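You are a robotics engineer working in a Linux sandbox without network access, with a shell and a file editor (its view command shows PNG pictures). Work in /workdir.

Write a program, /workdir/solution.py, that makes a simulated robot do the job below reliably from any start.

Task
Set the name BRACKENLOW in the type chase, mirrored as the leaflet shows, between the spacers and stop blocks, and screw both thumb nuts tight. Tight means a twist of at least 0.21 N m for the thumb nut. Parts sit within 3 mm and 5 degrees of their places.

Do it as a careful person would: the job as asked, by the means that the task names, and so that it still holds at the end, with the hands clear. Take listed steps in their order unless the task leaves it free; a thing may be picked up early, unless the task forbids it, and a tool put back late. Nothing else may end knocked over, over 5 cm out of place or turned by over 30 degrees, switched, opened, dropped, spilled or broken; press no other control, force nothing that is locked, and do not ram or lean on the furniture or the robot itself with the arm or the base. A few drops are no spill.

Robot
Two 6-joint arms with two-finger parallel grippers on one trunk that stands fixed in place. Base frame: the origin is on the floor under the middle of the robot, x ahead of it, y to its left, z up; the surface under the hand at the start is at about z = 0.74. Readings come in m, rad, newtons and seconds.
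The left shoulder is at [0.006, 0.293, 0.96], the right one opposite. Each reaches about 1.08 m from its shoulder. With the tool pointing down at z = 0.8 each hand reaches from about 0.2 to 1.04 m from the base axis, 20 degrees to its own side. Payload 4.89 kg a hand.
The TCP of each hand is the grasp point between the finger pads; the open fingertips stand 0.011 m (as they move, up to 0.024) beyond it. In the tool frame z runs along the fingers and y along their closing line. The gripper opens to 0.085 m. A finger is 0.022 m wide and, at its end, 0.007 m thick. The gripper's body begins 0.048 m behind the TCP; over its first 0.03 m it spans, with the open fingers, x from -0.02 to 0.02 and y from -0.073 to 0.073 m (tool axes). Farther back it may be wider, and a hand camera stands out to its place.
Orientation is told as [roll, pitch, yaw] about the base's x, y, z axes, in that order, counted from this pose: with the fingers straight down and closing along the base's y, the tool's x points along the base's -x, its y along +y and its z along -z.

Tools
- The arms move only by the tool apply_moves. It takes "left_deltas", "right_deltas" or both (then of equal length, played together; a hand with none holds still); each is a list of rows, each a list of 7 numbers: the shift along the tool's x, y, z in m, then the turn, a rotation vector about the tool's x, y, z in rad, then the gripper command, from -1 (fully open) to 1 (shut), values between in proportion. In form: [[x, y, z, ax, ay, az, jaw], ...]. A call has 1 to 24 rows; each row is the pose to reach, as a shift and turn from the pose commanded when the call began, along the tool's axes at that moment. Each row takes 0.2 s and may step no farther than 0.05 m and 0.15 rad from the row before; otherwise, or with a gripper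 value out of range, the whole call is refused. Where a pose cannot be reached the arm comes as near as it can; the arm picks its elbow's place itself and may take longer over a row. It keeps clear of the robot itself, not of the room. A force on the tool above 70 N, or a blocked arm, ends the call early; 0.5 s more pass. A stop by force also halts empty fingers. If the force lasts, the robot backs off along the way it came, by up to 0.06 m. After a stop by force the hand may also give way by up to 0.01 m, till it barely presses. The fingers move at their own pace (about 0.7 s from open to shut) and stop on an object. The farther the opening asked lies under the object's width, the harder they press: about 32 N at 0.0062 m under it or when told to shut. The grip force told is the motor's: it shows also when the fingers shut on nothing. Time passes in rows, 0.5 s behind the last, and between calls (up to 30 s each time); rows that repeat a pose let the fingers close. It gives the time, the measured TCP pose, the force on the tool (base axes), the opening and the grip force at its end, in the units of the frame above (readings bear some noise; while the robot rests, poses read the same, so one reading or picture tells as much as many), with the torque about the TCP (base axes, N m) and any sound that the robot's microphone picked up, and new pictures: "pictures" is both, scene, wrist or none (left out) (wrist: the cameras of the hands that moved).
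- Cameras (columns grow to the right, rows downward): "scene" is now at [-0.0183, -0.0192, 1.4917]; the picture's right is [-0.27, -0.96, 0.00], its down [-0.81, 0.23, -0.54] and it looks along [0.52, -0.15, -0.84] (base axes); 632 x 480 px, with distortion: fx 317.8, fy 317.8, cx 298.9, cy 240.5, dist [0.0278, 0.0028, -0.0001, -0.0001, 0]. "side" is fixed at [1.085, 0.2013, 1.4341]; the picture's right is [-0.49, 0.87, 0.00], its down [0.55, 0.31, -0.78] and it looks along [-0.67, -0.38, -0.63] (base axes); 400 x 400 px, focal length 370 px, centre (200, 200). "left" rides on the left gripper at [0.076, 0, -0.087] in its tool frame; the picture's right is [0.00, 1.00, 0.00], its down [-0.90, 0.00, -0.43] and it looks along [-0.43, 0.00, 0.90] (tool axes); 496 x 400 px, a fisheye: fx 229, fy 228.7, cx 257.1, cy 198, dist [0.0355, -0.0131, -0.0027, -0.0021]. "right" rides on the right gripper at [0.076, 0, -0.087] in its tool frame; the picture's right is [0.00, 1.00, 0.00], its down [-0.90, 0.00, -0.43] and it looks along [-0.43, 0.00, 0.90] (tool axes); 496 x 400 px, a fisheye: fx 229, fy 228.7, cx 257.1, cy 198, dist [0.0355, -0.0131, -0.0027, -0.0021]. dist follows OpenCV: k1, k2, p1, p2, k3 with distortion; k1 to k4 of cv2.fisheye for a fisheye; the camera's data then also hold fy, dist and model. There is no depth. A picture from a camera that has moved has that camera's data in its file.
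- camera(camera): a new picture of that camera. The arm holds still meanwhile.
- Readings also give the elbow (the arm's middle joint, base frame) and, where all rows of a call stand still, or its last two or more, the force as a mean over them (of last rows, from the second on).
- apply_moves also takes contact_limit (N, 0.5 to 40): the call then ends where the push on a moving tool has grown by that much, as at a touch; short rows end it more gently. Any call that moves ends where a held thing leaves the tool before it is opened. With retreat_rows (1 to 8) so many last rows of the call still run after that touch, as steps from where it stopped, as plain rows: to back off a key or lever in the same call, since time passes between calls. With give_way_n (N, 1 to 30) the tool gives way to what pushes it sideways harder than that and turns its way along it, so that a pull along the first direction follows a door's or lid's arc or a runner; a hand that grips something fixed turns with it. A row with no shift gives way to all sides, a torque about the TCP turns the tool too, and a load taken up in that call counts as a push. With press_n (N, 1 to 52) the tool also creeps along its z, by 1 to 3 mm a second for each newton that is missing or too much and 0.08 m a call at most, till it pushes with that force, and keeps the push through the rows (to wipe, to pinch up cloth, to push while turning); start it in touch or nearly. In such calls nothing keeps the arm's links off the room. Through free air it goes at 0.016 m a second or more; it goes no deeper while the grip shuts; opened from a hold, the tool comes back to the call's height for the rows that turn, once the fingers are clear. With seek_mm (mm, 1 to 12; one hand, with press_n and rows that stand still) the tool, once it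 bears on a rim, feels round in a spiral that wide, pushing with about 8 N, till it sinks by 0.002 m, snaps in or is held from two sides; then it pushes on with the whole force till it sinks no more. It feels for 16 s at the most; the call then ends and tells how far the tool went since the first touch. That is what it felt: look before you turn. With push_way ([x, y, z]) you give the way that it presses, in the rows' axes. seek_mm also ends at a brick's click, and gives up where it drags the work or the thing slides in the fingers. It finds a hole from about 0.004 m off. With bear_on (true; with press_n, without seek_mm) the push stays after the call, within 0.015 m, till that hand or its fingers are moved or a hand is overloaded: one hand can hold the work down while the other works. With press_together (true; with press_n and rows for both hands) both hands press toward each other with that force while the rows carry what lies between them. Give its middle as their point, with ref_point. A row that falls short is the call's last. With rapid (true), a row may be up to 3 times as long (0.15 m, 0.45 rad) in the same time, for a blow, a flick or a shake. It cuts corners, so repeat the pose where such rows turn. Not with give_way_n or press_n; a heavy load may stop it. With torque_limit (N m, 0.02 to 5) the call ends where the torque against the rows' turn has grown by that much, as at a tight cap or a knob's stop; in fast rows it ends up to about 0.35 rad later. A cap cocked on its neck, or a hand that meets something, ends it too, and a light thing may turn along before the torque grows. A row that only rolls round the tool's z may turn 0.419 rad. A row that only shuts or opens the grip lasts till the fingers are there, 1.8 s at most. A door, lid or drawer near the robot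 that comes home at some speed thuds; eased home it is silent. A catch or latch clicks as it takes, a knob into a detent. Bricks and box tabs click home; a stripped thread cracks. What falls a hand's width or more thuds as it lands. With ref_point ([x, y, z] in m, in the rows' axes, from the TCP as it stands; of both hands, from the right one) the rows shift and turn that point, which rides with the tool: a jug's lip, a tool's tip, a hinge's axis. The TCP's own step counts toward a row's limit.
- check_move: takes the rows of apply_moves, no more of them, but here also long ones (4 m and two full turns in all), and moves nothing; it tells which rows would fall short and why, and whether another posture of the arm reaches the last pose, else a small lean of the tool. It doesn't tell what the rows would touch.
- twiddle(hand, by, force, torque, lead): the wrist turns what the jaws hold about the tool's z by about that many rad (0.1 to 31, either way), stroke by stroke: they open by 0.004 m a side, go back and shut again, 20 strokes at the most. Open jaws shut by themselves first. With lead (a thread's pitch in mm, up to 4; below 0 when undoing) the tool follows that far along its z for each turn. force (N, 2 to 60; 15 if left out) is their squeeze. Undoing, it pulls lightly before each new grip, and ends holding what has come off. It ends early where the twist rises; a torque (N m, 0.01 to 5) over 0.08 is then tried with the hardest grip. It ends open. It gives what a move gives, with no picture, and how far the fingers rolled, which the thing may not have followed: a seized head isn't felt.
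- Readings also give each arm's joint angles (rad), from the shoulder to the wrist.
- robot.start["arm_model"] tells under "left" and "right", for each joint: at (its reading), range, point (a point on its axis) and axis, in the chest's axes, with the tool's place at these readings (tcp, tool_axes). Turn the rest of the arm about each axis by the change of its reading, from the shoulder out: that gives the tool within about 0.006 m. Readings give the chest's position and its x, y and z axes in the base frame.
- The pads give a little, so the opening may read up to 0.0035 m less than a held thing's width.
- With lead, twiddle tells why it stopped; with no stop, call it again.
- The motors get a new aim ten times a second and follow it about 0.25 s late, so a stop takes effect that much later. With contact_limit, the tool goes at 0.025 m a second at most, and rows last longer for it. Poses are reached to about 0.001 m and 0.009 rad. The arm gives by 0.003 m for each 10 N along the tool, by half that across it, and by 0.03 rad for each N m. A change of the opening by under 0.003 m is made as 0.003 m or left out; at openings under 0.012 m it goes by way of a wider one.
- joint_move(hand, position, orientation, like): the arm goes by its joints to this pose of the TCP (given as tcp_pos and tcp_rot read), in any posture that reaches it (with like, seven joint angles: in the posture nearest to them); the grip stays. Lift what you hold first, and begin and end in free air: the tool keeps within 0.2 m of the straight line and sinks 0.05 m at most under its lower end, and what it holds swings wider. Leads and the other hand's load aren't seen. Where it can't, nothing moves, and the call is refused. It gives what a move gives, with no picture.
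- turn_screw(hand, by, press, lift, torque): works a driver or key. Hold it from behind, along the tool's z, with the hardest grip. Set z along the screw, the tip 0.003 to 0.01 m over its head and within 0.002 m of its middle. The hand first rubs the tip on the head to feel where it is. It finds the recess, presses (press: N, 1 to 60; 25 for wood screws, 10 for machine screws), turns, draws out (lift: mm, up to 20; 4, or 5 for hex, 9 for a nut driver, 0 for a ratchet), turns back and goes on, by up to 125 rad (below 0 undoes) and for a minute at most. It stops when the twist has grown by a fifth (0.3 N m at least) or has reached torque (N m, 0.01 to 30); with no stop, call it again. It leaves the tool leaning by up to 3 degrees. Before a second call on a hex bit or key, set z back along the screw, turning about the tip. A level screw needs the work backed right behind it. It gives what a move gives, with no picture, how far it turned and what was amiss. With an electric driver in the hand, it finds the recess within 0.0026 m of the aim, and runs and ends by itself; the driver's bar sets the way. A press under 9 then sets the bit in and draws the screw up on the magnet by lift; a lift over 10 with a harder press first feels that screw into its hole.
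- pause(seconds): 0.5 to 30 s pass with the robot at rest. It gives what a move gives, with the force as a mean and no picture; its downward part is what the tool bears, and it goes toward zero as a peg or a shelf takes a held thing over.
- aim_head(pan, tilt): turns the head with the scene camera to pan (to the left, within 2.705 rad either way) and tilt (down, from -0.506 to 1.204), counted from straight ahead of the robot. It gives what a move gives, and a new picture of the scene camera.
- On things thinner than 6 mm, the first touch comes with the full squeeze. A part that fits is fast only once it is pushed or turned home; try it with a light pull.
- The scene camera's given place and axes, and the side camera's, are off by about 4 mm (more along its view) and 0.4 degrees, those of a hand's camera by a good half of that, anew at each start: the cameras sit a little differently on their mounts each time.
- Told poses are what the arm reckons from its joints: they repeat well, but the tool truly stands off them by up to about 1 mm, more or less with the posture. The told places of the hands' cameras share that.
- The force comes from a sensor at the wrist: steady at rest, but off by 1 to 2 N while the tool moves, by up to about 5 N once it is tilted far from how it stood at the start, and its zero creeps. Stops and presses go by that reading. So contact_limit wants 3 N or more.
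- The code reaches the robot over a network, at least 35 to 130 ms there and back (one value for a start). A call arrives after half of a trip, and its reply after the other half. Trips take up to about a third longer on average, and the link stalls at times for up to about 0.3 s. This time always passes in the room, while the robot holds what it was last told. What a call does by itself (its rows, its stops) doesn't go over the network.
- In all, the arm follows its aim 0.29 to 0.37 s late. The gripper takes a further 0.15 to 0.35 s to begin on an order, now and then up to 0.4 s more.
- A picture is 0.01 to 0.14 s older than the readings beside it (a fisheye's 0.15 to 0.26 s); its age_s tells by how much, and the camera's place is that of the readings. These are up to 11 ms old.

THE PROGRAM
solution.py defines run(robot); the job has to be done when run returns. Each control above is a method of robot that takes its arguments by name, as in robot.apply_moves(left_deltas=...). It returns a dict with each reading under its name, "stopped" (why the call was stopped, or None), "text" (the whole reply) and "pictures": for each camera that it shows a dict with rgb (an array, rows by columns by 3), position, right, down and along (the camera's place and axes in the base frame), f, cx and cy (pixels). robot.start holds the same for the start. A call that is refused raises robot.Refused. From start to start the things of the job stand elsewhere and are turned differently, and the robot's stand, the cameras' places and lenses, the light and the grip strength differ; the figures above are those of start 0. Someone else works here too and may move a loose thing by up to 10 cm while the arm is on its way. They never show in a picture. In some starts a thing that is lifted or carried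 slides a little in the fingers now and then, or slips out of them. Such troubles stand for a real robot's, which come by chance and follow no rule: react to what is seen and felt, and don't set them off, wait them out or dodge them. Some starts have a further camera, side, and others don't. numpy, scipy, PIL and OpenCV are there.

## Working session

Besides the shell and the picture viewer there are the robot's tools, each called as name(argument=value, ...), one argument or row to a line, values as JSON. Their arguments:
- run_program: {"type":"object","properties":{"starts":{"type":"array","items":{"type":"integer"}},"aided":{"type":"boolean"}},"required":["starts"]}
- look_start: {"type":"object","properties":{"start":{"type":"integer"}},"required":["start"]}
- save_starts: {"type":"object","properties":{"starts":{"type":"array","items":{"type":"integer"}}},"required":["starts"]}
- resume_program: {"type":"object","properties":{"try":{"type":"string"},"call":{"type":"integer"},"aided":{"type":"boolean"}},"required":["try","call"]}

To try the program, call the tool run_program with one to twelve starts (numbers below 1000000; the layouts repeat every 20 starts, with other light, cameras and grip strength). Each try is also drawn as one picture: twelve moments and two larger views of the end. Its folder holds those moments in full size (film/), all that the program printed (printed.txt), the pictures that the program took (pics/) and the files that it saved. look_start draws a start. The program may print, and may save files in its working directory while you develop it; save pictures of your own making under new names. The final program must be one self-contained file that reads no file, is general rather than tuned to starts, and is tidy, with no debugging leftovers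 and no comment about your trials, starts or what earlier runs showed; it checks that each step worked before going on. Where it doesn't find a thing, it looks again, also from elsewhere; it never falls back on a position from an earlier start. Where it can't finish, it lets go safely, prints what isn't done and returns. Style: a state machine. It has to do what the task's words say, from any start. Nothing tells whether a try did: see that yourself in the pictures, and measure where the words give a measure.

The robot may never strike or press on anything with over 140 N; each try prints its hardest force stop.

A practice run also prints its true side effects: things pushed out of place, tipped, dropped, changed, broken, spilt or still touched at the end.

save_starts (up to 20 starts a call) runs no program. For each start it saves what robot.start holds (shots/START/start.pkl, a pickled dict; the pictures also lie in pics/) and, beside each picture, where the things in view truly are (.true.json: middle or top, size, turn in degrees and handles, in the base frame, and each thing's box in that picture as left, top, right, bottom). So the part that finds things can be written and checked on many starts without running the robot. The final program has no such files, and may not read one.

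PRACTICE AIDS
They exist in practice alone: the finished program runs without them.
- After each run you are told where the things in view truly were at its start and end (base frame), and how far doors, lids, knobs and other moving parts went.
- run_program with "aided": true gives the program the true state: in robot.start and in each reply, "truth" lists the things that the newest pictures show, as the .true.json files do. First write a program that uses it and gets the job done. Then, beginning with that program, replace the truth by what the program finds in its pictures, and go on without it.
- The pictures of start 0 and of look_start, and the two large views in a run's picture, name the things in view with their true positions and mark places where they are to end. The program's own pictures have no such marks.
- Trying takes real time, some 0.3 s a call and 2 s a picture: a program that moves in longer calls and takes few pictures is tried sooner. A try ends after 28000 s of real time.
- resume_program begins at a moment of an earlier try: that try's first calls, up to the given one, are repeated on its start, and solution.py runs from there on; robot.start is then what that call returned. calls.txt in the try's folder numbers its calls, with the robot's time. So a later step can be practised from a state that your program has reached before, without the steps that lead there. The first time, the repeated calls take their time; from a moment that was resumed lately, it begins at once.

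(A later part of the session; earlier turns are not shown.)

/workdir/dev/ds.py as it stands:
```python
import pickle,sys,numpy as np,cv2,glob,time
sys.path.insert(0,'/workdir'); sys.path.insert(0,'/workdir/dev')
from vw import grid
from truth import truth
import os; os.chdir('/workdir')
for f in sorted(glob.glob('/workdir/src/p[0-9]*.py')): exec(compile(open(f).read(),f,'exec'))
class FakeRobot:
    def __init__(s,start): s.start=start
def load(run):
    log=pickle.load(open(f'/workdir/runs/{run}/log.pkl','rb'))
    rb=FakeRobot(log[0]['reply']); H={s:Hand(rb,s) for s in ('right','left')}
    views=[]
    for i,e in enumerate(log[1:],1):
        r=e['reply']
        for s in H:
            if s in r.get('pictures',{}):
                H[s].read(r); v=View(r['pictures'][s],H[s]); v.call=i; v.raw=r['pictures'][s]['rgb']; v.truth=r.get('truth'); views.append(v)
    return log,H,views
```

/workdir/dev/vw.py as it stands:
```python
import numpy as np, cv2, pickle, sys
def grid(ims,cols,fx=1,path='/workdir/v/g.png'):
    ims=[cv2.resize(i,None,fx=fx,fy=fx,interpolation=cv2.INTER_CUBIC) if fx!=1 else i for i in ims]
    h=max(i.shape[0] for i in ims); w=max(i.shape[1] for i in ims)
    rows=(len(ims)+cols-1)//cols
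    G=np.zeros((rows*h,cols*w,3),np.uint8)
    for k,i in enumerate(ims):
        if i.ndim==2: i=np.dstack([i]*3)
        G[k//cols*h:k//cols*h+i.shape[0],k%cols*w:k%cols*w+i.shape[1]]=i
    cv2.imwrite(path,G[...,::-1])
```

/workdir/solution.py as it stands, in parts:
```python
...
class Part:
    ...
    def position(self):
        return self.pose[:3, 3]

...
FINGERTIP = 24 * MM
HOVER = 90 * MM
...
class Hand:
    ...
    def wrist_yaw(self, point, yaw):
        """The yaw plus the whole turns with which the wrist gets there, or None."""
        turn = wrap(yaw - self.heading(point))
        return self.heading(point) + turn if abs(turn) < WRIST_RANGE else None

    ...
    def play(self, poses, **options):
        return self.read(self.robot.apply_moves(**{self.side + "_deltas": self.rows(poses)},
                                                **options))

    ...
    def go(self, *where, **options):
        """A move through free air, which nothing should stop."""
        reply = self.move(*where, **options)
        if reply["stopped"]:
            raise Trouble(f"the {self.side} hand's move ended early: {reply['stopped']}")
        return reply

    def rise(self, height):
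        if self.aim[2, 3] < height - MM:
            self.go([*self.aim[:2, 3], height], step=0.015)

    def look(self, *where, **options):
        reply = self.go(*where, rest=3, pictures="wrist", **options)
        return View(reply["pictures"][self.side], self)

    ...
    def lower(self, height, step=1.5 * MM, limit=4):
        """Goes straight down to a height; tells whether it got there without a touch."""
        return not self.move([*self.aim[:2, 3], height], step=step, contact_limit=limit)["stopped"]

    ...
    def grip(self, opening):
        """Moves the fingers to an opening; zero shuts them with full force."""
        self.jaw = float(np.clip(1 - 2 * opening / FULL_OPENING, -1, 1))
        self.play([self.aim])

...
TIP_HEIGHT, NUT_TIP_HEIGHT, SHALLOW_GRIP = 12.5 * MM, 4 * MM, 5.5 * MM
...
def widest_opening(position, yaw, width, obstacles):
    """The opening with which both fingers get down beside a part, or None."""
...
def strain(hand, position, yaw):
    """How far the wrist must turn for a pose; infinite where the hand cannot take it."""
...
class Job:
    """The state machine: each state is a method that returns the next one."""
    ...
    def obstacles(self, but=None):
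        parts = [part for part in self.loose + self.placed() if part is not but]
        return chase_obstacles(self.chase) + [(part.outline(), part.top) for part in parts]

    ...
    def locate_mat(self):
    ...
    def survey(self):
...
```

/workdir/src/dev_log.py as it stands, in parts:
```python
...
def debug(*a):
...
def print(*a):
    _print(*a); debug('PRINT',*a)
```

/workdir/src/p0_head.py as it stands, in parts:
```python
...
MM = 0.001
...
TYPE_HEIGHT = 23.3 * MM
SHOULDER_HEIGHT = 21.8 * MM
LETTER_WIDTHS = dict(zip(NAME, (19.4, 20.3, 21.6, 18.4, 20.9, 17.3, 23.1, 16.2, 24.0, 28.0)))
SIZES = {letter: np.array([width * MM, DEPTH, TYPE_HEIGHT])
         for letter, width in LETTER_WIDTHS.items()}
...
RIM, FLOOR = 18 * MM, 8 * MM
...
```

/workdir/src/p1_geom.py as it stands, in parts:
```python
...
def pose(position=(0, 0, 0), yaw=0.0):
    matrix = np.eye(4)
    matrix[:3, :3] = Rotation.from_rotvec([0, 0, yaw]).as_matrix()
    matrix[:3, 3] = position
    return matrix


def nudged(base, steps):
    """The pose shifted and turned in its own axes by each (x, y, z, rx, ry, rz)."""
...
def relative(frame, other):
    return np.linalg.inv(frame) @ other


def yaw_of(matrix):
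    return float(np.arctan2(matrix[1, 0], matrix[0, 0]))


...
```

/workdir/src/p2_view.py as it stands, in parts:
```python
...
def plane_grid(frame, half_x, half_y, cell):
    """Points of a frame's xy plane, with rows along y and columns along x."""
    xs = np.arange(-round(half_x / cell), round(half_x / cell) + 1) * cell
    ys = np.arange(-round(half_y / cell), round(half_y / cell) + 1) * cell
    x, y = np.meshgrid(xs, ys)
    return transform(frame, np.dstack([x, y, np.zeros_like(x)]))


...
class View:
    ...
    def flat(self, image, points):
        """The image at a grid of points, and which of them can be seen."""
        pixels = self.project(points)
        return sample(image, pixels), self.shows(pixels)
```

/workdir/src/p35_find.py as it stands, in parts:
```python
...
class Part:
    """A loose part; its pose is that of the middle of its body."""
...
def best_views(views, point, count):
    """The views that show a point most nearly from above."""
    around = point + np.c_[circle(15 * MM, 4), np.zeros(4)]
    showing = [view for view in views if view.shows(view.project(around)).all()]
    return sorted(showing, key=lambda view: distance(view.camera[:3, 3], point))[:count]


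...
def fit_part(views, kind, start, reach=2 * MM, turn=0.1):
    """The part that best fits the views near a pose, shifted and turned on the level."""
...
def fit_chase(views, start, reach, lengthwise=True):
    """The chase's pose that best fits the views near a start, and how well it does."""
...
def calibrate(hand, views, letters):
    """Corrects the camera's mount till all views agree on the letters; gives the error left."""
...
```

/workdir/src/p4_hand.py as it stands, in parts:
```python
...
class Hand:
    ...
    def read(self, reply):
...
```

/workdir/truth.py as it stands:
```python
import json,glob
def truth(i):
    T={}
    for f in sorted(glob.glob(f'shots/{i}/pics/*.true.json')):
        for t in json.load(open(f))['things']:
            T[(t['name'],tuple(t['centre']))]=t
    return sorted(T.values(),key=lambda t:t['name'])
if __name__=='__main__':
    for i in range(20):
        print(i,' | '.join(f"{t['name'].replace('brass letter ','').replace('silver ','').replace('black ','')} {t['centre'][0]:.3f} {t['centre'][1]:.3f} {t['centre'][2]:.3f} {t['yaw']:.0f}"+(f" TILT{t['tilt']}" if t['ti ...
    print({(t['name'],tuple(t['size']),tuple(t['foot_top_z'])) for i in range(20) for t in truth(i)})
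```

```bash
cd /workdir; wc -l src/*; cut -c1-330 runs/010_start0/debug.txt; cat runs/010_start0/printed.txt | tail -5
```

```text
   32 src/dev_log.py
   70 src/p0_head.py
   82 src/p1_geom.py
  101 src/p2_view.py
  109 src/p30_model.py
  212 src/p35_find.py
  169 src/p4_hand.py
  144 src/p5_plan.py
  329 src/p6_job.py
 1248 total
#25 calibrated right 0.0882 0.7432 [0.1 -1.3 2.3 | 0 1 -3]
#25 found [('nut', [0.246, -0.22]), ('O', [0.576, -0.088]), ('K', [0.639, -0.188]), ('A', [0.3, -0.039]), ('block', [0.514, -0.287]), ('W', [0.427, -0.038]), ('R', [0.493, -0.045]), ('N', [0.38, -0.037]), ('C', [0.644, -0.039]), ('L', [0.552, -0.032]), ('E', [0.374, -0.095]), ('B', [0.52, -0.115]), ('nut', [0.64, -0.276]), ('blo
#27 look block 0.5472 [-0.0 -0.2 0.0 | 0 0 -0]
#32 grip 0.0252 [-0.3, 1.1, 0.6] [0.0, 0.0001, -0.0002] True
#34 chase 0.7201 [0.1 -0.4 0.0 | 0 0 -2]
#34 held 0.7221 [0.4 0.0 0.0 | 0 -0 0] 0.7349 [-0.8 0.0 1.8 | 0 -14 0]
#37 down [0.5, 0.1, -1.6] [133.1 0.0 20.6 | -0 -7 -0]
#38 pushed True -0.0003 [-0.9, 0.0, -0.6]
#41 chase 0.5872 [0.1 0.1 0.0 | 0 0 -0]
#41 seat block 0.5805 [0.3 -1.3 0.0 | 0 0 15] 0.1338
#42 look block 0.5897 [0.2 -0.0 0.0 | 0 0 17]
#42 PRINT look_at_part: the block is no longer where it was
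#54 found [('nut', [0.246, -0.22]), ('O', [0.576, -0.089]), ('A', [0.3, -0.039]), ('K', [0.651, -0.113]), ('W', [0.426, -0.038]), ('R', [0.493, -0.045]), ('N', [0.38, -0.037]), ('C', [0.644, -0.039]), ('L', [0.551, -0.031]), ('E', [0.374, -0.095]), ('B', [0.52, -0.114]), ('nut', [0.641, -0.277]), ('block', [0.351, -0.249]), ('sp
#55 look block 0.5766 [0.3 -0.1 0.0 | 0 0 18]
#60 grip 0.0252 [0.1, 0.3, 0.7] [0.0004, 0.0, -0.0] True
#62 chase 0.7192 [0.2 -0.5 0.0 | 0 0 3]
#62 held 0.7219 [0.4 0.0 0.0 | 0 0 -0] 0.7380 [-0.9 0.0 1.9 | 0 -15 -0]
#65 stopped at 0.0181 [-0.2, -0.9, 0.9] [0.06, 0.07, 0.01]
#66 seek stopped in row 3 (right hand): it sank and bears again, or is held from two sides; the commanded pose is now the measured one 0.0080 [-132.3 -0.0 20.1 | 6 4 3]
#67 down [0.6, -0.5, -1.0] [-132.3 -0.2 20.6 | 4 4 3]
#68 pushed True 0.0004 [1.1, -0.1, -1.0]
#71 chase 0.5977 [-0.1 0.2 0.0 | 0 0 0]
#71 seat block 0.5871 [0.6 -1.4 0.0 | 0 0 11] -0.1329
#72 look spacer 0.7420 [0.8 0.1 0.0 | 0 0 -10]
#77 grip 0.0252 [0.2, -0.1, 0.5] [0.0, -0.0, -0.0005] True
#79 chase 0.6969 [0.3 -0.2 0.0 | 0 0 -2]
#79 held 0.5658 [0.3 0.0 -0.0 | -0 0 0] 0.5772 [-0.7 0.0 1.6 | -0 -17 0]
#82 down [0.4, -0.3, -0.2] [108.7 0.1 18.4 | 4 -3 0]
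#83 pushed True -0.0006 [-0.3, -0.1, -0.7]
#86 chase 0.5908 [-0.0 -0.2 0.0 | 0 0 1]
#86 seat spacer 0.5703 [0.8 -0.9 0.0 | 0 0 8] 0.1123
#87 look W 0.9680 [-0.1 0.2 0.0 | 0 0 1]
#92 grip 0.0252 [0.3, -0.1, 0.4] [0.0, 0.0, -0.0005] True
#94 chase 0.6604 [-0.9 0.0 0.0 | 0 0 -0]
#94 held 0.9558 [-0.1 0.0 0.0 | 0 -0 -0] 0.9551 [-0.4 0.0 0.2 | 0 -16 -0]
#97 down [0.5, -0.5, -1.1] [89.7 0.1 20.4 | 11 -3 3142]
#98 pushed True -0.0003 [-0.2, 0.3, -0.7]
#101 chase 0.5948 [0.5 0.1 0.0 | 0 0 -2]
#101 seat W 0.9820 [0.5 0.4 0.0 | 0 0 7] 0.0918
#102 look O 0.9504 [0.0 -0.2 0.0 | 0 0 5]
#107 grip 0.0252 [0.0, -0.9, 0.7] [0.0001, 0.0001, 0.0007] True
#109 chase 0.6882 [-1.8 -0.3 0.0 | 0 0 4]
#109 held 0.9396 [-0.4 0.0 -0.0 | -0 -0 0] 0.9393 [-3.3 0.0 3.5 | -0 -29 -0]
#112 down [0.1, 0.1, -0.9] [63.0 0.0 20.4 | 3 -5 3142]
#113 pushed False -0.0024 [-1.7, 0.6, -1.3]
#116 chase 0.5879 [-0.9 0.2 0.0 | 0 0 -2]
#116 seat O 0.9840 [-3.3 -0.3 0.0 | 0 0 -28] 0.0691
#117 look L 0.8866 [-0.2 0.7 0.0 | 0 0 -2]
#122 grip 0.0252 [0.4, -0.3, 0.7] [0.0001, -0.0002, -0.0001] True
#124 chase 0.6923 [1.9 -0.0 0.0 | 0 0 -4]
#124 held 0.8900 [-0.3 -0.0 0.0 | 0 0 0] 0.8958 [-3.3 0.0 3.0 | 0 -44 0]
#127 down [0.4, -0.3, -0.5] [46.1 0.0 20.3 | -3 3 3142]
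#128 pushed True 0.0018 [-0.3, -0.2, 0.2]
#129 pushed True 0.0018 [-0.5, -0.2, -0.3]
#132 chase 0.5957 [1.6 -0.1 0.0 | 0 0 5]
#132 seat L 0.9793 [3.1 0.2 0.0 | 0 0 -2] 0.0459
#133 look N 0.9481 [-0.1 0.5 0.0 | 0 0 15]
#138 grip 0.0252 [-0.1, -0.6, 0.6] [0.0005, 0.0005, 0.0008] True
#140 chase 0.6680 [-0.7 0.3 0.0 | 0 0 -3]
#140 held 0.9483 [-0.2 -0.0 0.0 | -0 0 0] 0.9503 [-3.4 -0.0 4.1 | -0 -16 0]
#143 down [0.6, -0.4, -0.4] [23.4 0.0 20.3 | -5 0 3142]
#144 pushed False -0.0021 [-2.1, -0.2, -1.0]
#147 chase 0.5765 [0.6 -0.3 0.0 | 0 0 0]
#147 seat N 0.9696 [-0.9 -0.2 0.0 | 0 0 -3] 0.0271
#148 look E 0.9259 [0.3 0.0 0.0 | 0 0 22]
#153 grip 0.0252 [0.4, 0.0, 0.9] [0.0004, 0.0001, 0.0006] True
#155 chase 0.6683 [-0.2 0.1 0.0 | 0 0 1]
#155 held 0.8188 [-0.1 0.0 0.0 | -0 0 -0] 0.8622 [-0.6 0.0 3.0 | 0 113 -0]
#158 down [0.8, -0.6, 0.0] [3.7 -0.2 20.2 | -3 3 3142]
#159 pushed True -0.0004 [-0.8, -0.2, -0.2]
#162 chase 0.5842 [-2.2 -0.2 0.0 | 0 0 1]
#162 seat E 0.9663 [-3.0 0.3 0.0 | 0 0 19] 0.0100
#163 look K 0.9443 [-0.1 -0.2 0.0 | 0 0 -0]
#168 grip 0.0252 [0.9, -0.1, 0.8] [0.0, -0.0, -0.0] True
#170 chase 0.6642 [1.9 0.2 0.0 | 0 0 0]
#170 held 0.8120 [0.1 -0.0 0.0 | 0 0 0] 0.9088 [-3.7 -0.0 5.9 | 0 56 0]
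#173 down [0.8, -0.4, -0.7] [-12.1 0.1 20.4 | 6 3 -3142]
#174 pushed True 0.0024 [-0.4, -0.2, -0.4]
#175 pushed True 0.0022 [-0.5, -0.1, -0.2]
#178 chase 0.5951 [0.2 -0.3 0.0 | 0 0 -1]
#178 seat K 0.9796 [2.1 0.1 0.0 | 0 0 13] -0.0112
#179 look C 0.9367 [-0.4 -0.4 0.0 | 0 0 -50]
#184 grip 0.0252 [0.0, -0.5, 0.6] [0.0004, -0.0002, -0.0] True
#186 chase 0.6685 [0.1 0.3 0.0 | 0 0 0]
#186 held 0.7248 [0.4 0.0 0.0 | 0 -0 0] 0.7747 [-2.3 0.0 4.4 | -0 43 -0]
#189 down [0.6, -0.1, -0.5] [-34.0 0.2 20.3 | -5 -3 -3142]
#190 pushed True -0.0002 [-0.5, 0.2, -0.4]
#193 chase 0.5963 [0.2 -0.2 0.0 | 0 0 -1]
#193 seat C 0.9733 [-0.0 -0.5 0.0 | 0 0 -12] -0.0308
#194 look A 0.9506 [0.0 0.3 0.0 | 0 0 -6]
#199 grip 0.0252 [0.5, -0.5, 0.4] [0.0006, 0.0005, 0.0001] True
#201 chase 0.7030 [-0.8 0.4 0.0 | 0 0 -1]
#201 held 0.8892 [0.3 0.0 -0.0 | 0 -0 0] 0.9044 [-2.1 0.0 3.5 | 0 25 0]
#204 down [0.4, -0.6, -0.6] [-54.1 -0.2 20.2 | 2 -3 3142]
#205 pushed False -0.0025 [-2.7, -0.9, -1.4]
#208 chase 0.5843 [1.7 -0.5 0.0 | 0 0 2]
#208 seat A 0.9814 [0.5 -0.7 0.0 | 0 0 18] -0.0514
#210 look R 0.9543 [-0.4 -0.4 0.0 | 0 0 11]
#215 grip 0.0252 [0.5, -0.4, 0.2] [0.0006, -0.0002, 0.0005] True
#218 chase 0.6995 [-1.6 1.1 0.0 | 0 0 -0]
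#218 held 0.8769 [0.2 0.0 0.0 | 0 0 -0] 0.9036 [-2.7 -0.0 3.8 | -0 -3 0]
#221 stopped at 0.0166 [0.3, -0.4, -0.6] [-0.01, 0.06, 0.0]
#222 seek stopped in row 3 (right hand): it sank and bears again, or is held from two sides; the commanded pose is now the measured one 0.0078 [-74.9 -1.4 19.6 | 3 11 -3136]
#223 down [0.9, 0.2, -1.0] [-74.9 -1.5 20.3 | 3 -3 -3136]
#224 pushed True -0.0013 [0.0, 0.1, -0.3]
#227 chase 0.5873 [1.1 -0.9 0.0 | 0 0 1]
#227 seat R 0.9740 [-0.1 0.6 0.0 | 0 0 11] -0.0722
#228 look B 0.9521 [0.3 0.4 0.0 | 0 0 -7]
#233 grip 0.0252 [0.7, -0.4, 0.3] [0.0004, -0.0001, -0.0] True
#235 chase 0.7092 [-0.3 0.0 0.0 | 0 0 0]
#235 held 0.7259 [-0.5 0.0 -0.0 | 0 0 -0] 0.7442 [-3.1 0.0 4.0 | 0 19 -0]
#238 down [0.6, -0.8, -0.3] [-95.2 0.0 20.1 | 2 -3 3142]
#239 pushed True -0.0006 [0.0, -0.6, -0.6]
#242 chase 0.5926 [0.0 0.0 0.0 | 0 0 -0]
#242 seat B 0.9771 [-0.9 0.4 0.0 | 0 0 5] -0.0912
#243 look spacer 0.7150 [0.7 -0.0 0.0 | 0 0 -5]
#248 grip 0.0252 [0.8, -0.7, 0.9] [0.0005, 0.0, 0.0004] True
#250 chase 0.7121 [-0.2 0.3 0.0 | 0 0 1]
#250 held 0.6861 [0.8 0.0 0.0 | 0 -0 -0] 0.6934 [0.1 0.0 1.0 | -0 -30 -0]
#253 down [0.4, -0.7, 0.1] [-109.2 -0.2 25.4 | -2 2 0]
#256 chase 0.5860 [-0.0 0.0 0.0 | 0 0 0]
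#256 seat spacer 0.6423 [-2.8 -0.5 0.0 | 0 0 24] -0.1096
#257 look nut 0.7919 [-0.0 0.4 0.0 | 0 0 0]
#262 grip 0.0260 [0.4, -0.7, 0.7] [0.0004, -0.0001, 0.0001] True
#264 chase 0.7173 [0.5 -0.5 0.0 | 0 0 -1]
#264 held 0.5526 [0.4 0.0 -0.0 | 0 0 -0] 0.6740 [-5.2 0.0 5.6 | 0 -178 -0]
#266 nut down 0.0394 [0.3, -0.4, 0.4]
#267 turned 0.0389 [-4.3, -2.4, 3.8] [0.0, 0.07, 0.01]
#268 twiddle clock: 626.8
left_tcp_pos: [0.4997, 0.3293, 1.0996]
left_tcp_rot: [0.0, 0.0, 0.0]
left_ft_force: [-0.2, -0.3, 0.3]
left_mean force: [-0.08, -0.15, 0.14]
left_wrist_torque: [0.07, -0.03, -0.01]
left_grip_width: 0.0853
left_grip_force: 0.0
left_joint angles: [-0 [0.1326, -0.0003, 0.0647] 0.0020
#270 twiddle clock: 690.8
left_tcp_pos: [0.4997, 0.3293, 1.0996]
left_tcp_rot: [0.0, 0.0, 0.0]
left_ft_force: [-0.1, -0.1, 0.4]
left_mean force: [-0.16, -0.22, 0.16]
left_wrist_torque: [0.02, -0.02, -0.01]
left_grip_width: 0.0853
left_grip_force: 0.0
left_joint angles: [-0 [0.1323, -0.0004, 0.0584] 0.0020
#272 twiddle clock: 717.7
left_tcp_pos: [0.4997, 0.3293, 1.0996]
left_tcp_rot: [0.0, 0.0, 0.0]
left_ft_force: [-0.4, 0.1, 0.1]
left_mean force: [-0.26, -0.1, 0.11]
left_wrist_torque: [0.0, -0.07, -0.01]
left_grip_width: 0.0853
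left_grip_force: 0.1
left_joint angles: [-0.09 [0.133, 0.0003, 0.0611] 0.0000
#275 proof stopped in row 2 (right hand): the torque grew by the amount asked; the commanded pose is now the measured one -0.0190 [0.04, -0.01, -0.07]
#278 chase 0.5810 [-0.3 -0.2 0.0 | 0 0 -0]
#278 seat nut 0.5916 [-0.5 -0.4 0.0 | 0 0 0] 0.1330
#293 calibrated left 0.0776 0.7429 [1.1 0.4 -3.6 | -7 -2 -4]
#294 look nut 0.7799 [0.2 0.3 0.0 | 0 0 0]
#299 grip 0.0260 [-0.6, -0.7, 1.0] [0.0002, -0.0006, 0.0] True
#301 chase 0.6734 [-0.6 0.5 0.0 | 0 0 1]
#301 held 0.5127 [0.3 -0.0 0.0 | -0 -0 0] 0.5829 [-4.9 0.0 5.7 | 0 -159 0]
#303 nut down 0.0395 [-0.1, -0.2, 1.2]
#304 turned 0.0388 [0.5, -0.7, 3.4] [0.11, 0.02, 0.04]
#305 twiddle clock: 859.6
left_tcp_pos: [0.3138, -0.1796, 0.8059]
left_tcp_rot: [0.014, 0.003, 2.674]
left_ft_force: [-0.3, -0.5, 0.6]
left_mean force: [-0.07, -0.69, 0.3]
left_wrist_torque: [0.08, -0.07, 0.01]
left_grip_width: 0.0393
left_grip_force: 0.1
left_joint angles [-0.1325, 0.0004, 0.063] 0.0030
#307 twiddle clock: 922.8
left_tcp_pos: [0.3137, -0.1795, 0.8034]
left_tcp_rot: [0.012, -0.009, 2.674]
left_ft_force: [-0.1, -0.3, 0.5]
left_mean force: [0.09, -0.58, 0.39]
left_wrist_torque: [0.06, -0.04, 0.0]
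left_grip_width: 0.0393
left_grip_force: 0.0
left_joint angles [-0.1327, 0.0005, 0.0605] -0.0090
#309 twiddle clock: 949.8
left_tcp_pos: [0.3136, -0.18, 0.8044]
left_tcp_rot: [-0.002, 0.0, -2.721]
left_ft_force: [-0.2, -0.3, 0.6]
left_mean force: [-0.18, -0.37, 0.36]
left_wrist_torque: [0.04, -0.08, -0.01]
left_grip_width: 0.0393
left_grip_force: 0.0
left_joint angles [-0.1327, 0.0, 0.0615] 0.0000
#312 proof stopped in row 2 (left hand): the torque grew by the amount asked; the commanded pose is now the measured one -0.0060 [0.02, -0.06, -0.11]
#315 chase 0.5812 [0.6 -0.8 0.0 | 0 0 -3]
#315 seat nut 0.5895 [0.3 -0.6 0.0 | 0 0 3] -0.1332
#316 PRINT The name is set and locked.
#316 PRINT cpu 20.5000
look_at_part: the block is no longer where it was
The name is set and locked.
cpu 20.5
```

View /workdir/runs/010_start0/film.png

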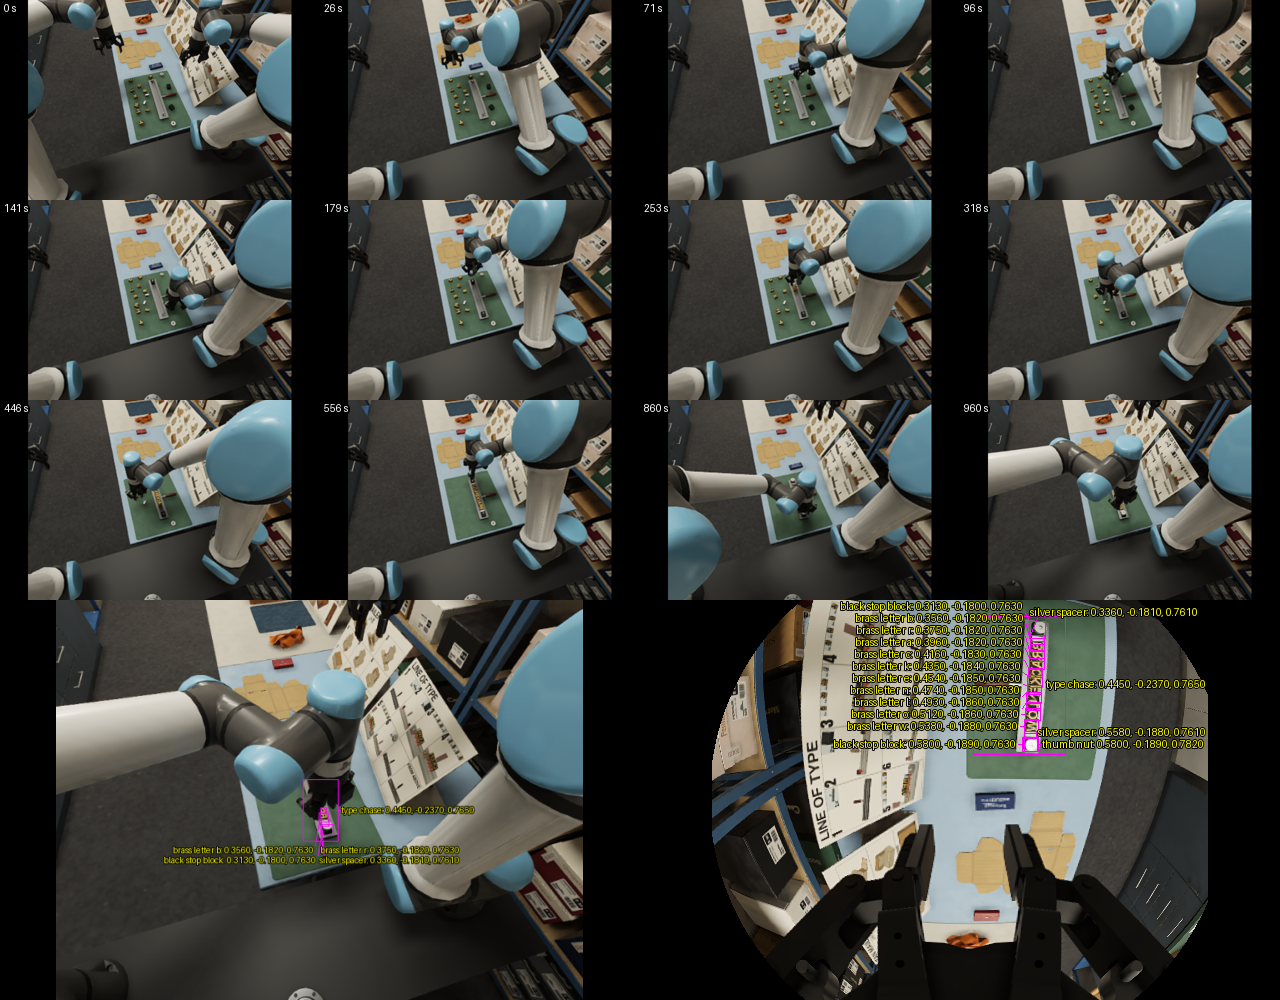

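```bash
cd /workdir
ls start0 start0/pics runs/010_start0 runs/010_start0/film | head -60; python - <<'E'
import json,glob
print(open(sorted(glob.glob('shots/0/pics/*.true.json'))[0]).read()[:1500])
import cv2
a=cv2.imread('start0/pics/000_right.png'); b=cv2.imread('start0/pics/000_left.png');print(a.shape)
cv2.imwrite('v/g.png',cv2.resize(cv2.hconcat([a,b]),None,fx=1.9,fy=1.9,interpolation=cv2.INTER_CUBIC))
E
```

```text
runs/010_start0:
calls.txt
debug.txt
film
film.png
log.pkl
pics
printed.txt
solution.py

runs/010_start0/film:
00_0s.png
01_26s.png
02_71s.png
03_96s.png
04_141s.png
05_179s.png
06_253s.png
07_318s.png
08_446s.png
09_556s.png
10_860s.png
11_960s.png

start0:
pics

start0/pics:
000_left.json
000_left.png
000_right.json
000_right.png
000_scene.json
000_scene.png
000_side.json
000_side.png
{"time_s": 0.0, "things": [{"name": "type chase", "centre": [0.445, -0.237, 0.765], "size": [0.315, 0.162, 0.045], "yaw": 178.0, "tilt": 0, "foot_top_z": [0.743, 0.788], "box": [43, -59, 191, 141]}, {"name": "brass letter w", "centre": [0.426, -0.037, 0.755], "size": [0.028, 0.025, 0.023], "yaw": 154.0, "tilt": 0, "foot_top_z": [0.743, 0.766], "box": [198, -9, 227, 19]}, {"name": "brass letter o", "centre": [0.576, -0.088, 0.755], "size": [0.024, 0.025, 0.023], "yaw": 174.0, "tilt": 0, "foot_top_z": [0.743, 0.766], "box": [170, 92, 192, 112]}, {"name": "brass letter l", "centre": [0.552, -0.031, 0.755], "size": [0.016, 0.025, 0.023], "yaw": -164.0, "tilt": 0, "foot_top_z": [0.743, 0.766], "box": [205, 75, 228, 92]}, {"name": "brass letter n", "centre": [0.38, -0.037, 0.755], "size": [0.023, 0.025, 0.023], "yaw": -180.0, "tilt": 0, "foot_top_z": [0.743, 0.766], "box": [201, -30, 226, -10]}, {"name": "brass letter e", "centre": [0.374, -0.095, 0.755], "size": [0.017, 0.025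, 0.023], "yaw": 160.0, "tilt": 0, "foot_top_z": [0.743, 0.766], "box": [163, -29, 192, -6]}, {"name": "brass letter k", "centre": [0.64, -0.188, 0.755], "size": [0.021, 0.025, 0.023], "yaw": -153.0, "tilt": 0, "foot_top_z": [0.743, 0.766], "box": [119, 135, 142, 157]}, {"name": "brass letter c", "centre": [0.645, -0.039, 0.755], "size": [0.018, 0.025, 0.023], "yaw": 157.0, "tilt": 0, "foot_top_z": [0.743, 0.766], "box": [204, 135, 225, 155]}, {"name": "brass letter a", "centre": [0.3, -0.039, 0.755], "size": 
(400, 496, 3)
```

View /workdir/v/g.png

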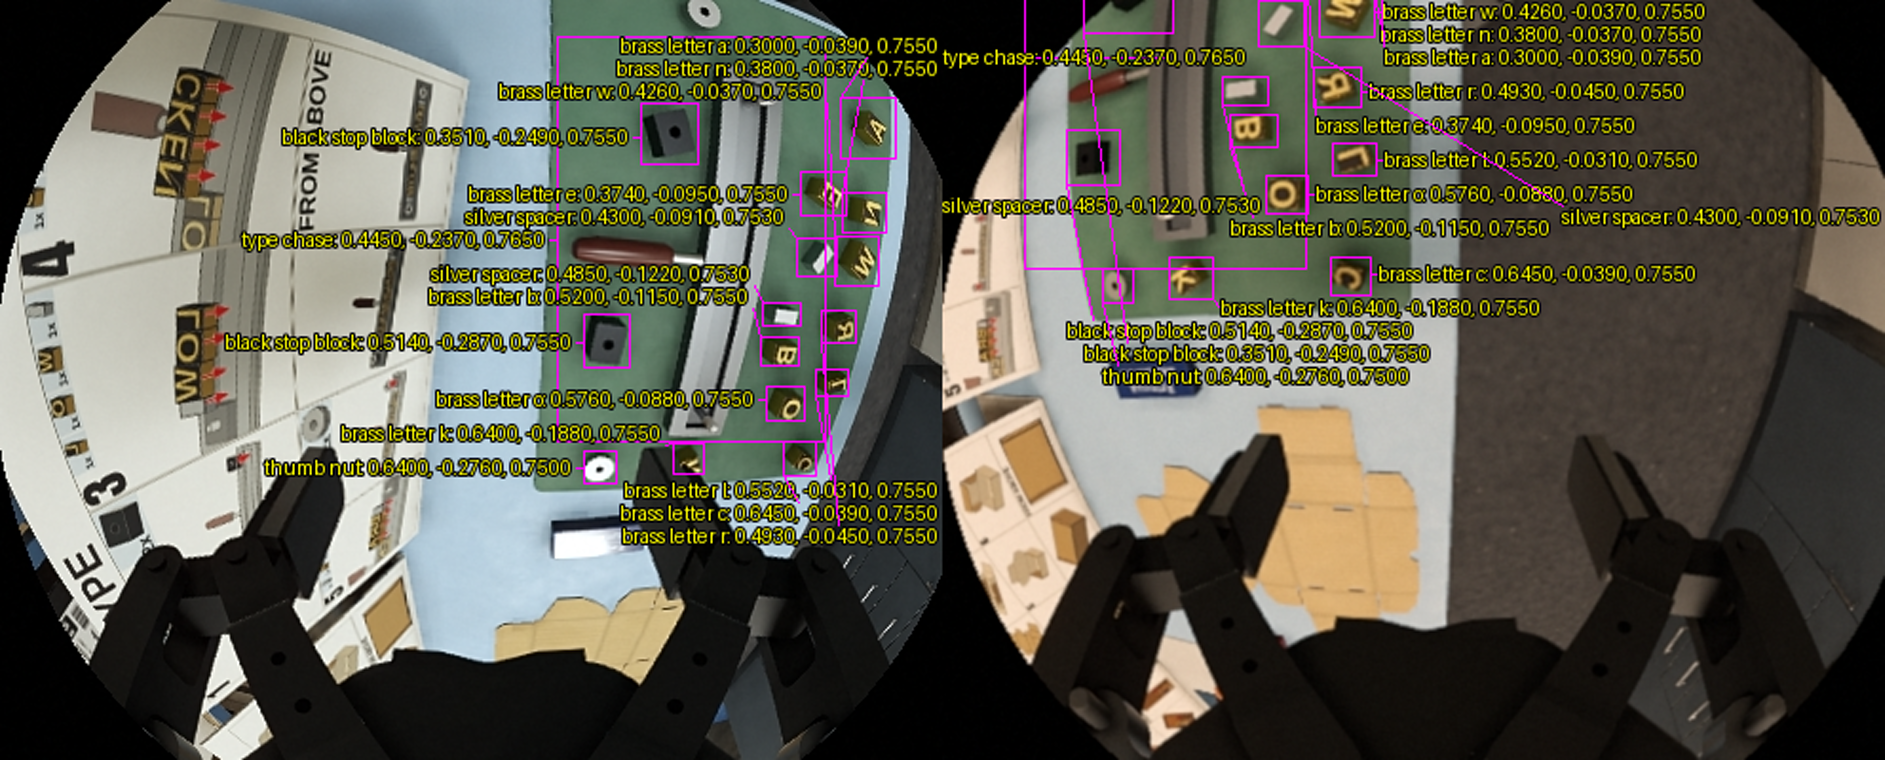

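```bash
cd /workdir; cat > dev/t6.py <<'E'
from ds import *
log,H,V=load('010_start0')
H['left'].mat_height=0.7429; H['right'].mat_height=.7432
vs=[v for v in V if v.hand.side=='left' and v.call<=293]
C=pose([0.4466,-0.184,0],-0.032)
xs=dict(zip('WOLNEKCARB',(91.8,65.8,46,27,7,-11.5,-31,-51,-72,-91)))
L=[Part(k,C@pose([x*MM,0,FLOOR+TYPE_HEIGHT/2],np.pi)) for k,x in xs.items()]
print(calibrate(H['left'],vs,L))
C,m=fit_chase(vs,C,3*MM); print(C[:2,3],yaw_of(C),m)
X=[]
for p in L:
    r=[relative(C,fit_part([v],p.kind,p.pose,3*MM).pose)[:2,3]*1e3 for v in best_views(vs,p.position,4)]
    print(p.kind,np.mean(r,0).round(2),np.std(r,0).round(2)); X.append(np.mean(r,0)[0])
print(-np.diff(X).round(2)); w=np.array([SIZES[k][0]*1e3 for k in xs]); print((w[1:]+w[:-1])/2)
ims=[]
for v in vs[:5]:
    im,_=v.flat(v.rgb,plane_grid(C@pose([0,0,0.0305]),0.165,0.032,0.00018)); ims.append(np.uint8(np.clip(im,0,255))[::-1])
grid(ims[1:4],1)
E
cd dev; python t6.py
```

```text
0.09001550814691939
[ 0.44637094 -0.18426455] -0.033128013605468756 0.600717944144981
W [91.7  -0.39] [0.05 0.08]
O [66.14  0.19] [0.13 0.06]
L [46.38 -0.24] [0.26 0.04]
N [27.58  0.08] [0.22 0.16]
E [ 7.04 -0.15] [0.44 0.11]
K [-11.55  -0.09] [0.17 0.15]
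C [-30.79   0.49] [0.15 0.08]
A [-50.27   0.5 ] [0.24 0.1 ]
R [-71.51  -0.52] [0.11 0.05]
B [-90.59  -0.48] [0.03 0.08]
[25.56 19.76 18.8  20.54 18.59 19.24 19.48 21.24 19.08]
[26.   20.1  19.65 20.2  19.1  19.65 20.   20.95 19.85]
```

View /workdir/v/g.png

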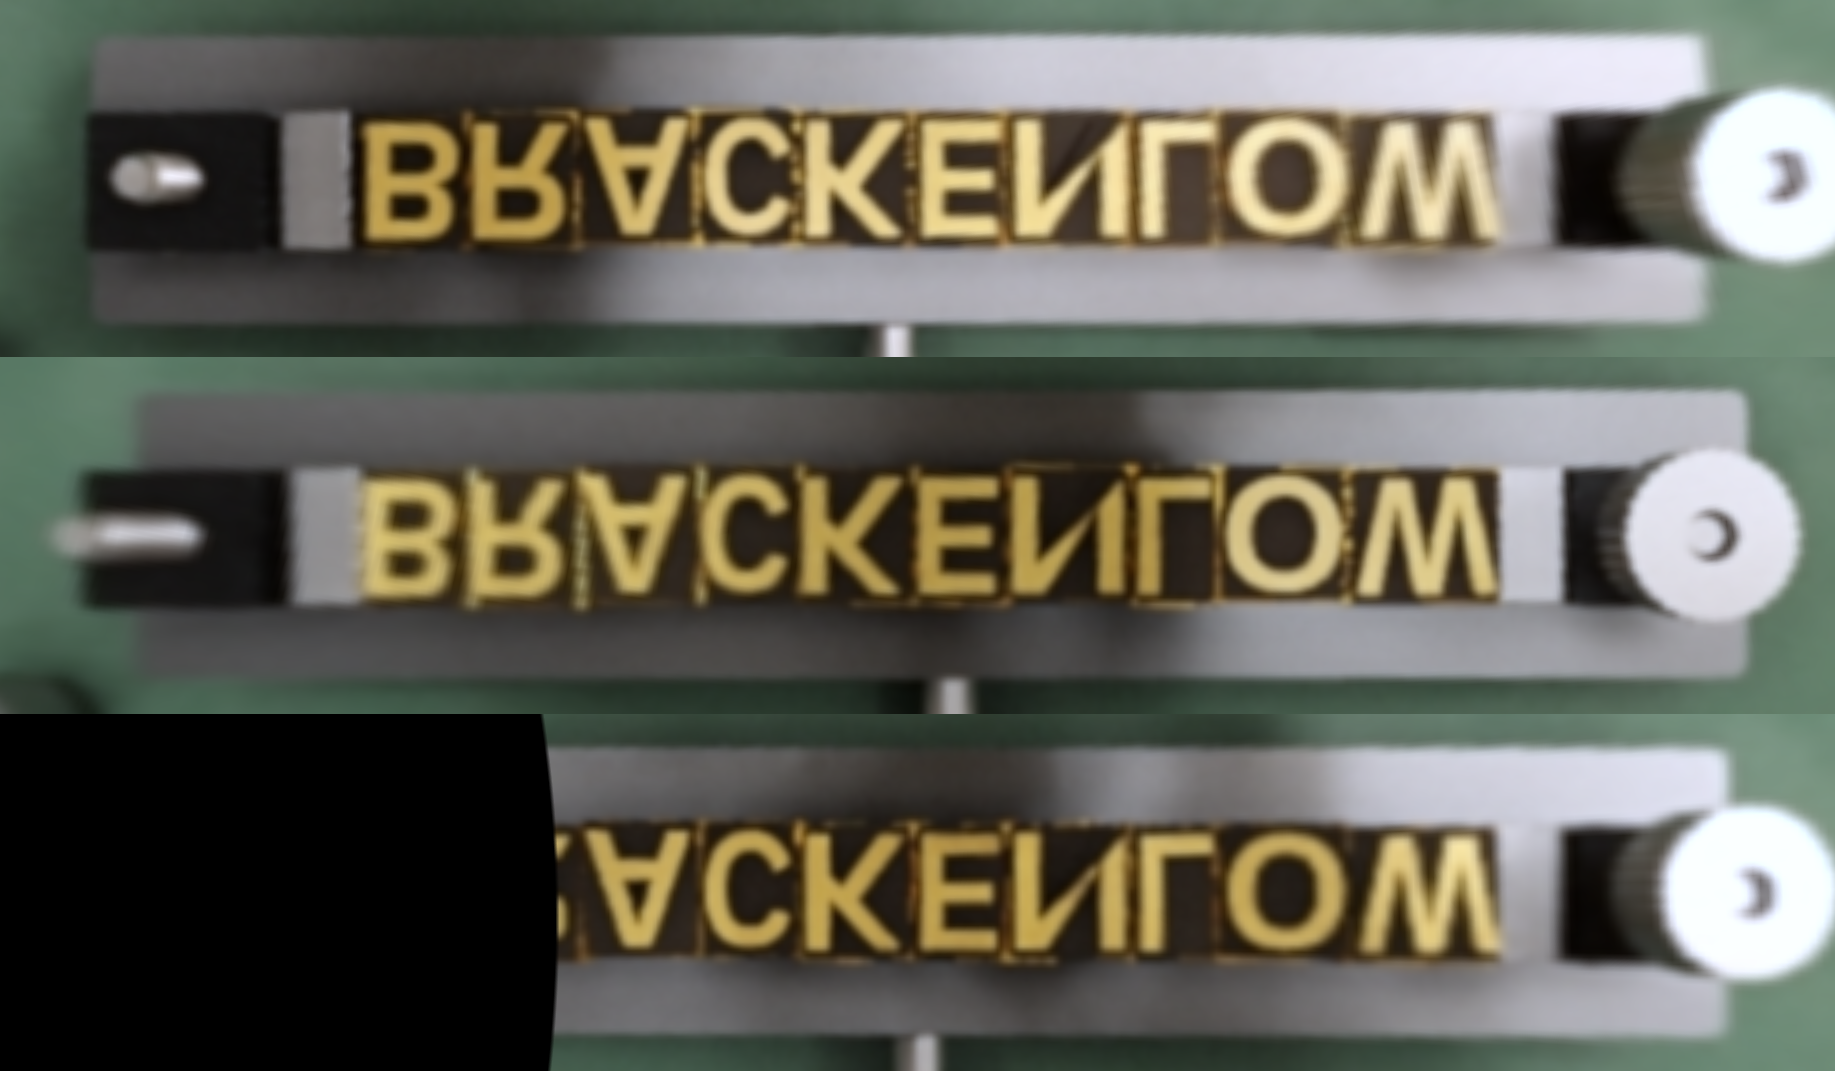

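```bash
cd /workdir; cat > dev/e8.py <<'E'


def run(robot):
    J=Job(robot); J.locate_mat(); J.survey(); h=J.hand
    for p in J.loose:
        if p.kind in ('nut',): continue
        obs=J.obstacles(p)
        for q in (1,3):
            yaw=yaw_of(p.pose)+q*np.pi/2; pos=np.array([*p.position[:2],TIP_HEIGHT+FINGERTIP]); w=SIZES[p.kind][0]
            op=widest_opening(pos,yaw,w,obs)
            if op and strain(h,pos,yaw)<1.6:
                h.go([*pos[:2],HOVER],h.wrist_yaw(pos,yaw)); h.grip(op); h.lower(pos[2],5*MM); h.grip(0); h.play([h.aim]*3)
                print(p.kind,h.opening,round(w,4)); h.grip(op); h.rise(HOVER); break
    h.grip(0.02)
    for x in (0.6,0.52,0.44,0.37):
        h.look([x,-0.385,0.092],0,0,contact_limit=4)
E
(cat src/p[0-9]*.py dev/e8.py src/dev_log.py) > solution.py
```

```text
(no output)
```

run_program(
  starts=[0],
  aided=true,
)

```text
start 0: the program ran to its end; ended at 267 s after 129 calls; force stops 0; side effects: none; picture: runs/011_start0/film.png
truly, at the start (base frame, m): type chase middle [0.445, -0.237, 0.765], turned 178.0 degrees; brass letter w middle [0.426, -0.037, 0.755], turned 154.0 degrees; brass letter o middle [0.576, -0.088, 0.755], turned 174.0 degrees; brass letter l middle [0.552, -0.031, 0.755], turned -164.0 degrees; brass letter n middle [0.38, -0.037, 0.755], turned -180.0 degrees; brass letter e middle [0.374, -0.095, 0.755], turned 160.0 degrees; brass letter k middle [0.64, -0.188, 0.755], turned -153.0 degrees; brass letter c middle [0.645, -0.039, 0.755], turned 157.0 degrees; brass letter a middle [0.3, -0.039, 0.755], turned 158.0 degrees; brass letter r middle [0.493, -0.045, 0.755], turned 14.0 degrees; brass letter b middle [0.52, -0.115, 0.755], turned -179.0 degrees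; silver spacer middle [0.485, -0.122, 0.753], turned -2.0 degrees; black stop block middle [0.514, -0.287, 0.755], turned 173.0 degrees; silver spacer middle [0.43, -0.091, 0.753], turned 55.0 degrees; black stop block middle [0.351, -0.249, 0.755], turned -162.0 degrees; thumb nut middle [0.64, -0.276, 0.75], turned 161.0 degrees
truly, at the end (base frame, m): type chase middle [0.445, -0.237, 0.765], turned 178.0 degrees; brass letter w middle [0.426, -0.037, 0.755], turned 153.0 degrees; brass letter o middle [0.575, -0.088, 0.755], turned 176.0 degrees; brass letter l middle [0.552, -0.031, 0.755], turned -164.0 degrees; brass letter n middle [0.38, -0.037, 0.755], turned 180.0 degrees; brass letter e middle [0.374, -0.095, 0.755], turned 160.0 degrees; brass letter k middle [0.639, -0.188, 0.755], turned -153.0 degrees; brass letter c middle [0.644, -0.039, 0.755], turned 157.0 degrees; brass letter a middle [0.3, -0.039, 0.755], turned 157.0 degrees; brass letter r middle [0.493, -0.045, 0.755], turned 14.0 degrees; brass letter b middle [0.52, -0.115, 0.755], turned -179.0 degrees; silver spacer middle [0.485, -0.122, 0.753], turned -2.0 degrees; black stop block middle [0.514, -0.287, 0.755], turned 173.0 degrees; silver spacer middle [0.43, -0.091, 0.753], turned 55.0 degrees; black stop block middle [0.351, -0.249, 0.755], turned -162.0 degrees; thumb nut middle [0.64, -0.276, 0.75], turned 161.0 degrees
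O 0.0235 0.024
K 0.0208 0.0209
A 0.0216 0.0216
R 0.0199 0.0203
W 0.0279 0.028
block 0.0319 0.032
N 0.0225 0.0231
C 0.0181 0.0184
L 0.0155 0.0162
E 0.0168 0.0173
B 0.0189 0.0194
block 0.0319 0.032
spacer 0.012 0.012
spacer 0.012 0.012
cpu 10.0
```

```bash
cd /workdir/dev; python - <<'E'
from ds import *
log,H,V=load('011_start0')
grid([np.ascontiguousarray(np.rot90(v.raw,-1)) for v in V[-4:]],4,1.2)
E
```

```text
(no output)
```

View /workdir/v/g.png

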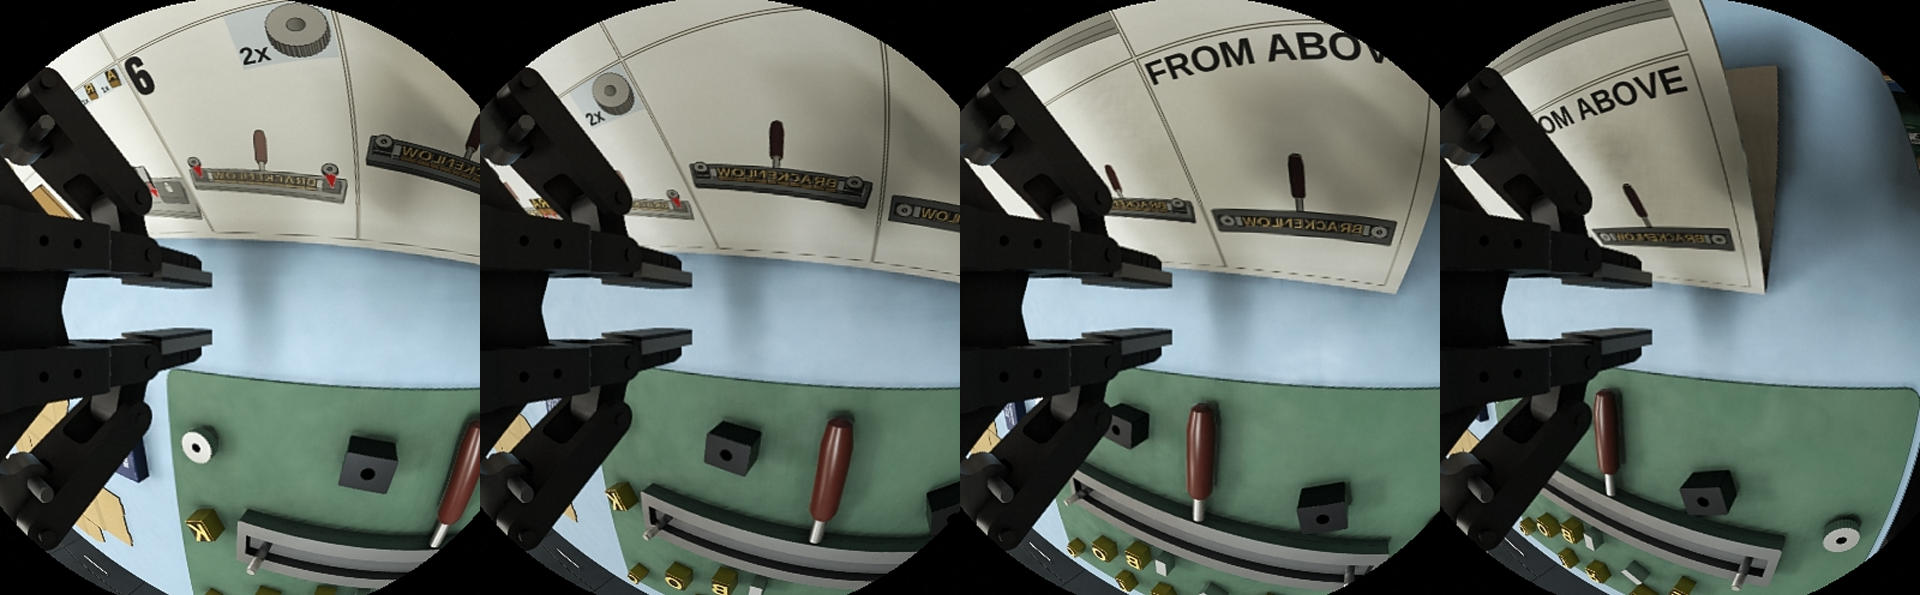

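```bash
cd /workdir; python - <<'E'
s=open('src/p0_head.py').read()
s=s.replace("(19.4, 20.3, 21.6, 18.4, 20.9, 17.3, 23.1, 16.2, 24.0, 28.0)","(18.9, 19.9, 21.6, 18.1, 20.8, 16.8, 22.5, 15.5, 23.5, 27.9)")
open('src/p0_head.py','w').write(s)
E
cd dev; cat > t7.py <<'E'
from ds import *
log,H,V=load('011_start0')
v=V[-2]; v.rgb=v.raw.astype(np.float32)
# virtual pinhole toward the panel
cam=v.camera
F=nudged(cam,[0,0,0,0,0,0])
def ray(px):
    d=(np.array(px,float)-v.centre)/v.focal; a=np.linalg.norm(d); return np.r_[d/a*np.sin(a),np.cos(a)]
z=ray([185,112]); x=np.cross([1,0,0],z); x/=np.linalg.norm(x); y=np.cross(z,x)
P=cam.copy(); P[:3,:3]=cam[:3,:3]@np.c_[x,y,z]; P=P@pose([0,0,0.1])
im,_=v.flat(v.rgb,plane_grid(P,0.045,0.02,0.00005))
np.save('/tmp/leaf.npy',im)
grid([np.uint8(np.clip(im*1.5,0,255))],1)
E
python t7.py
```

```text
(no output)
```

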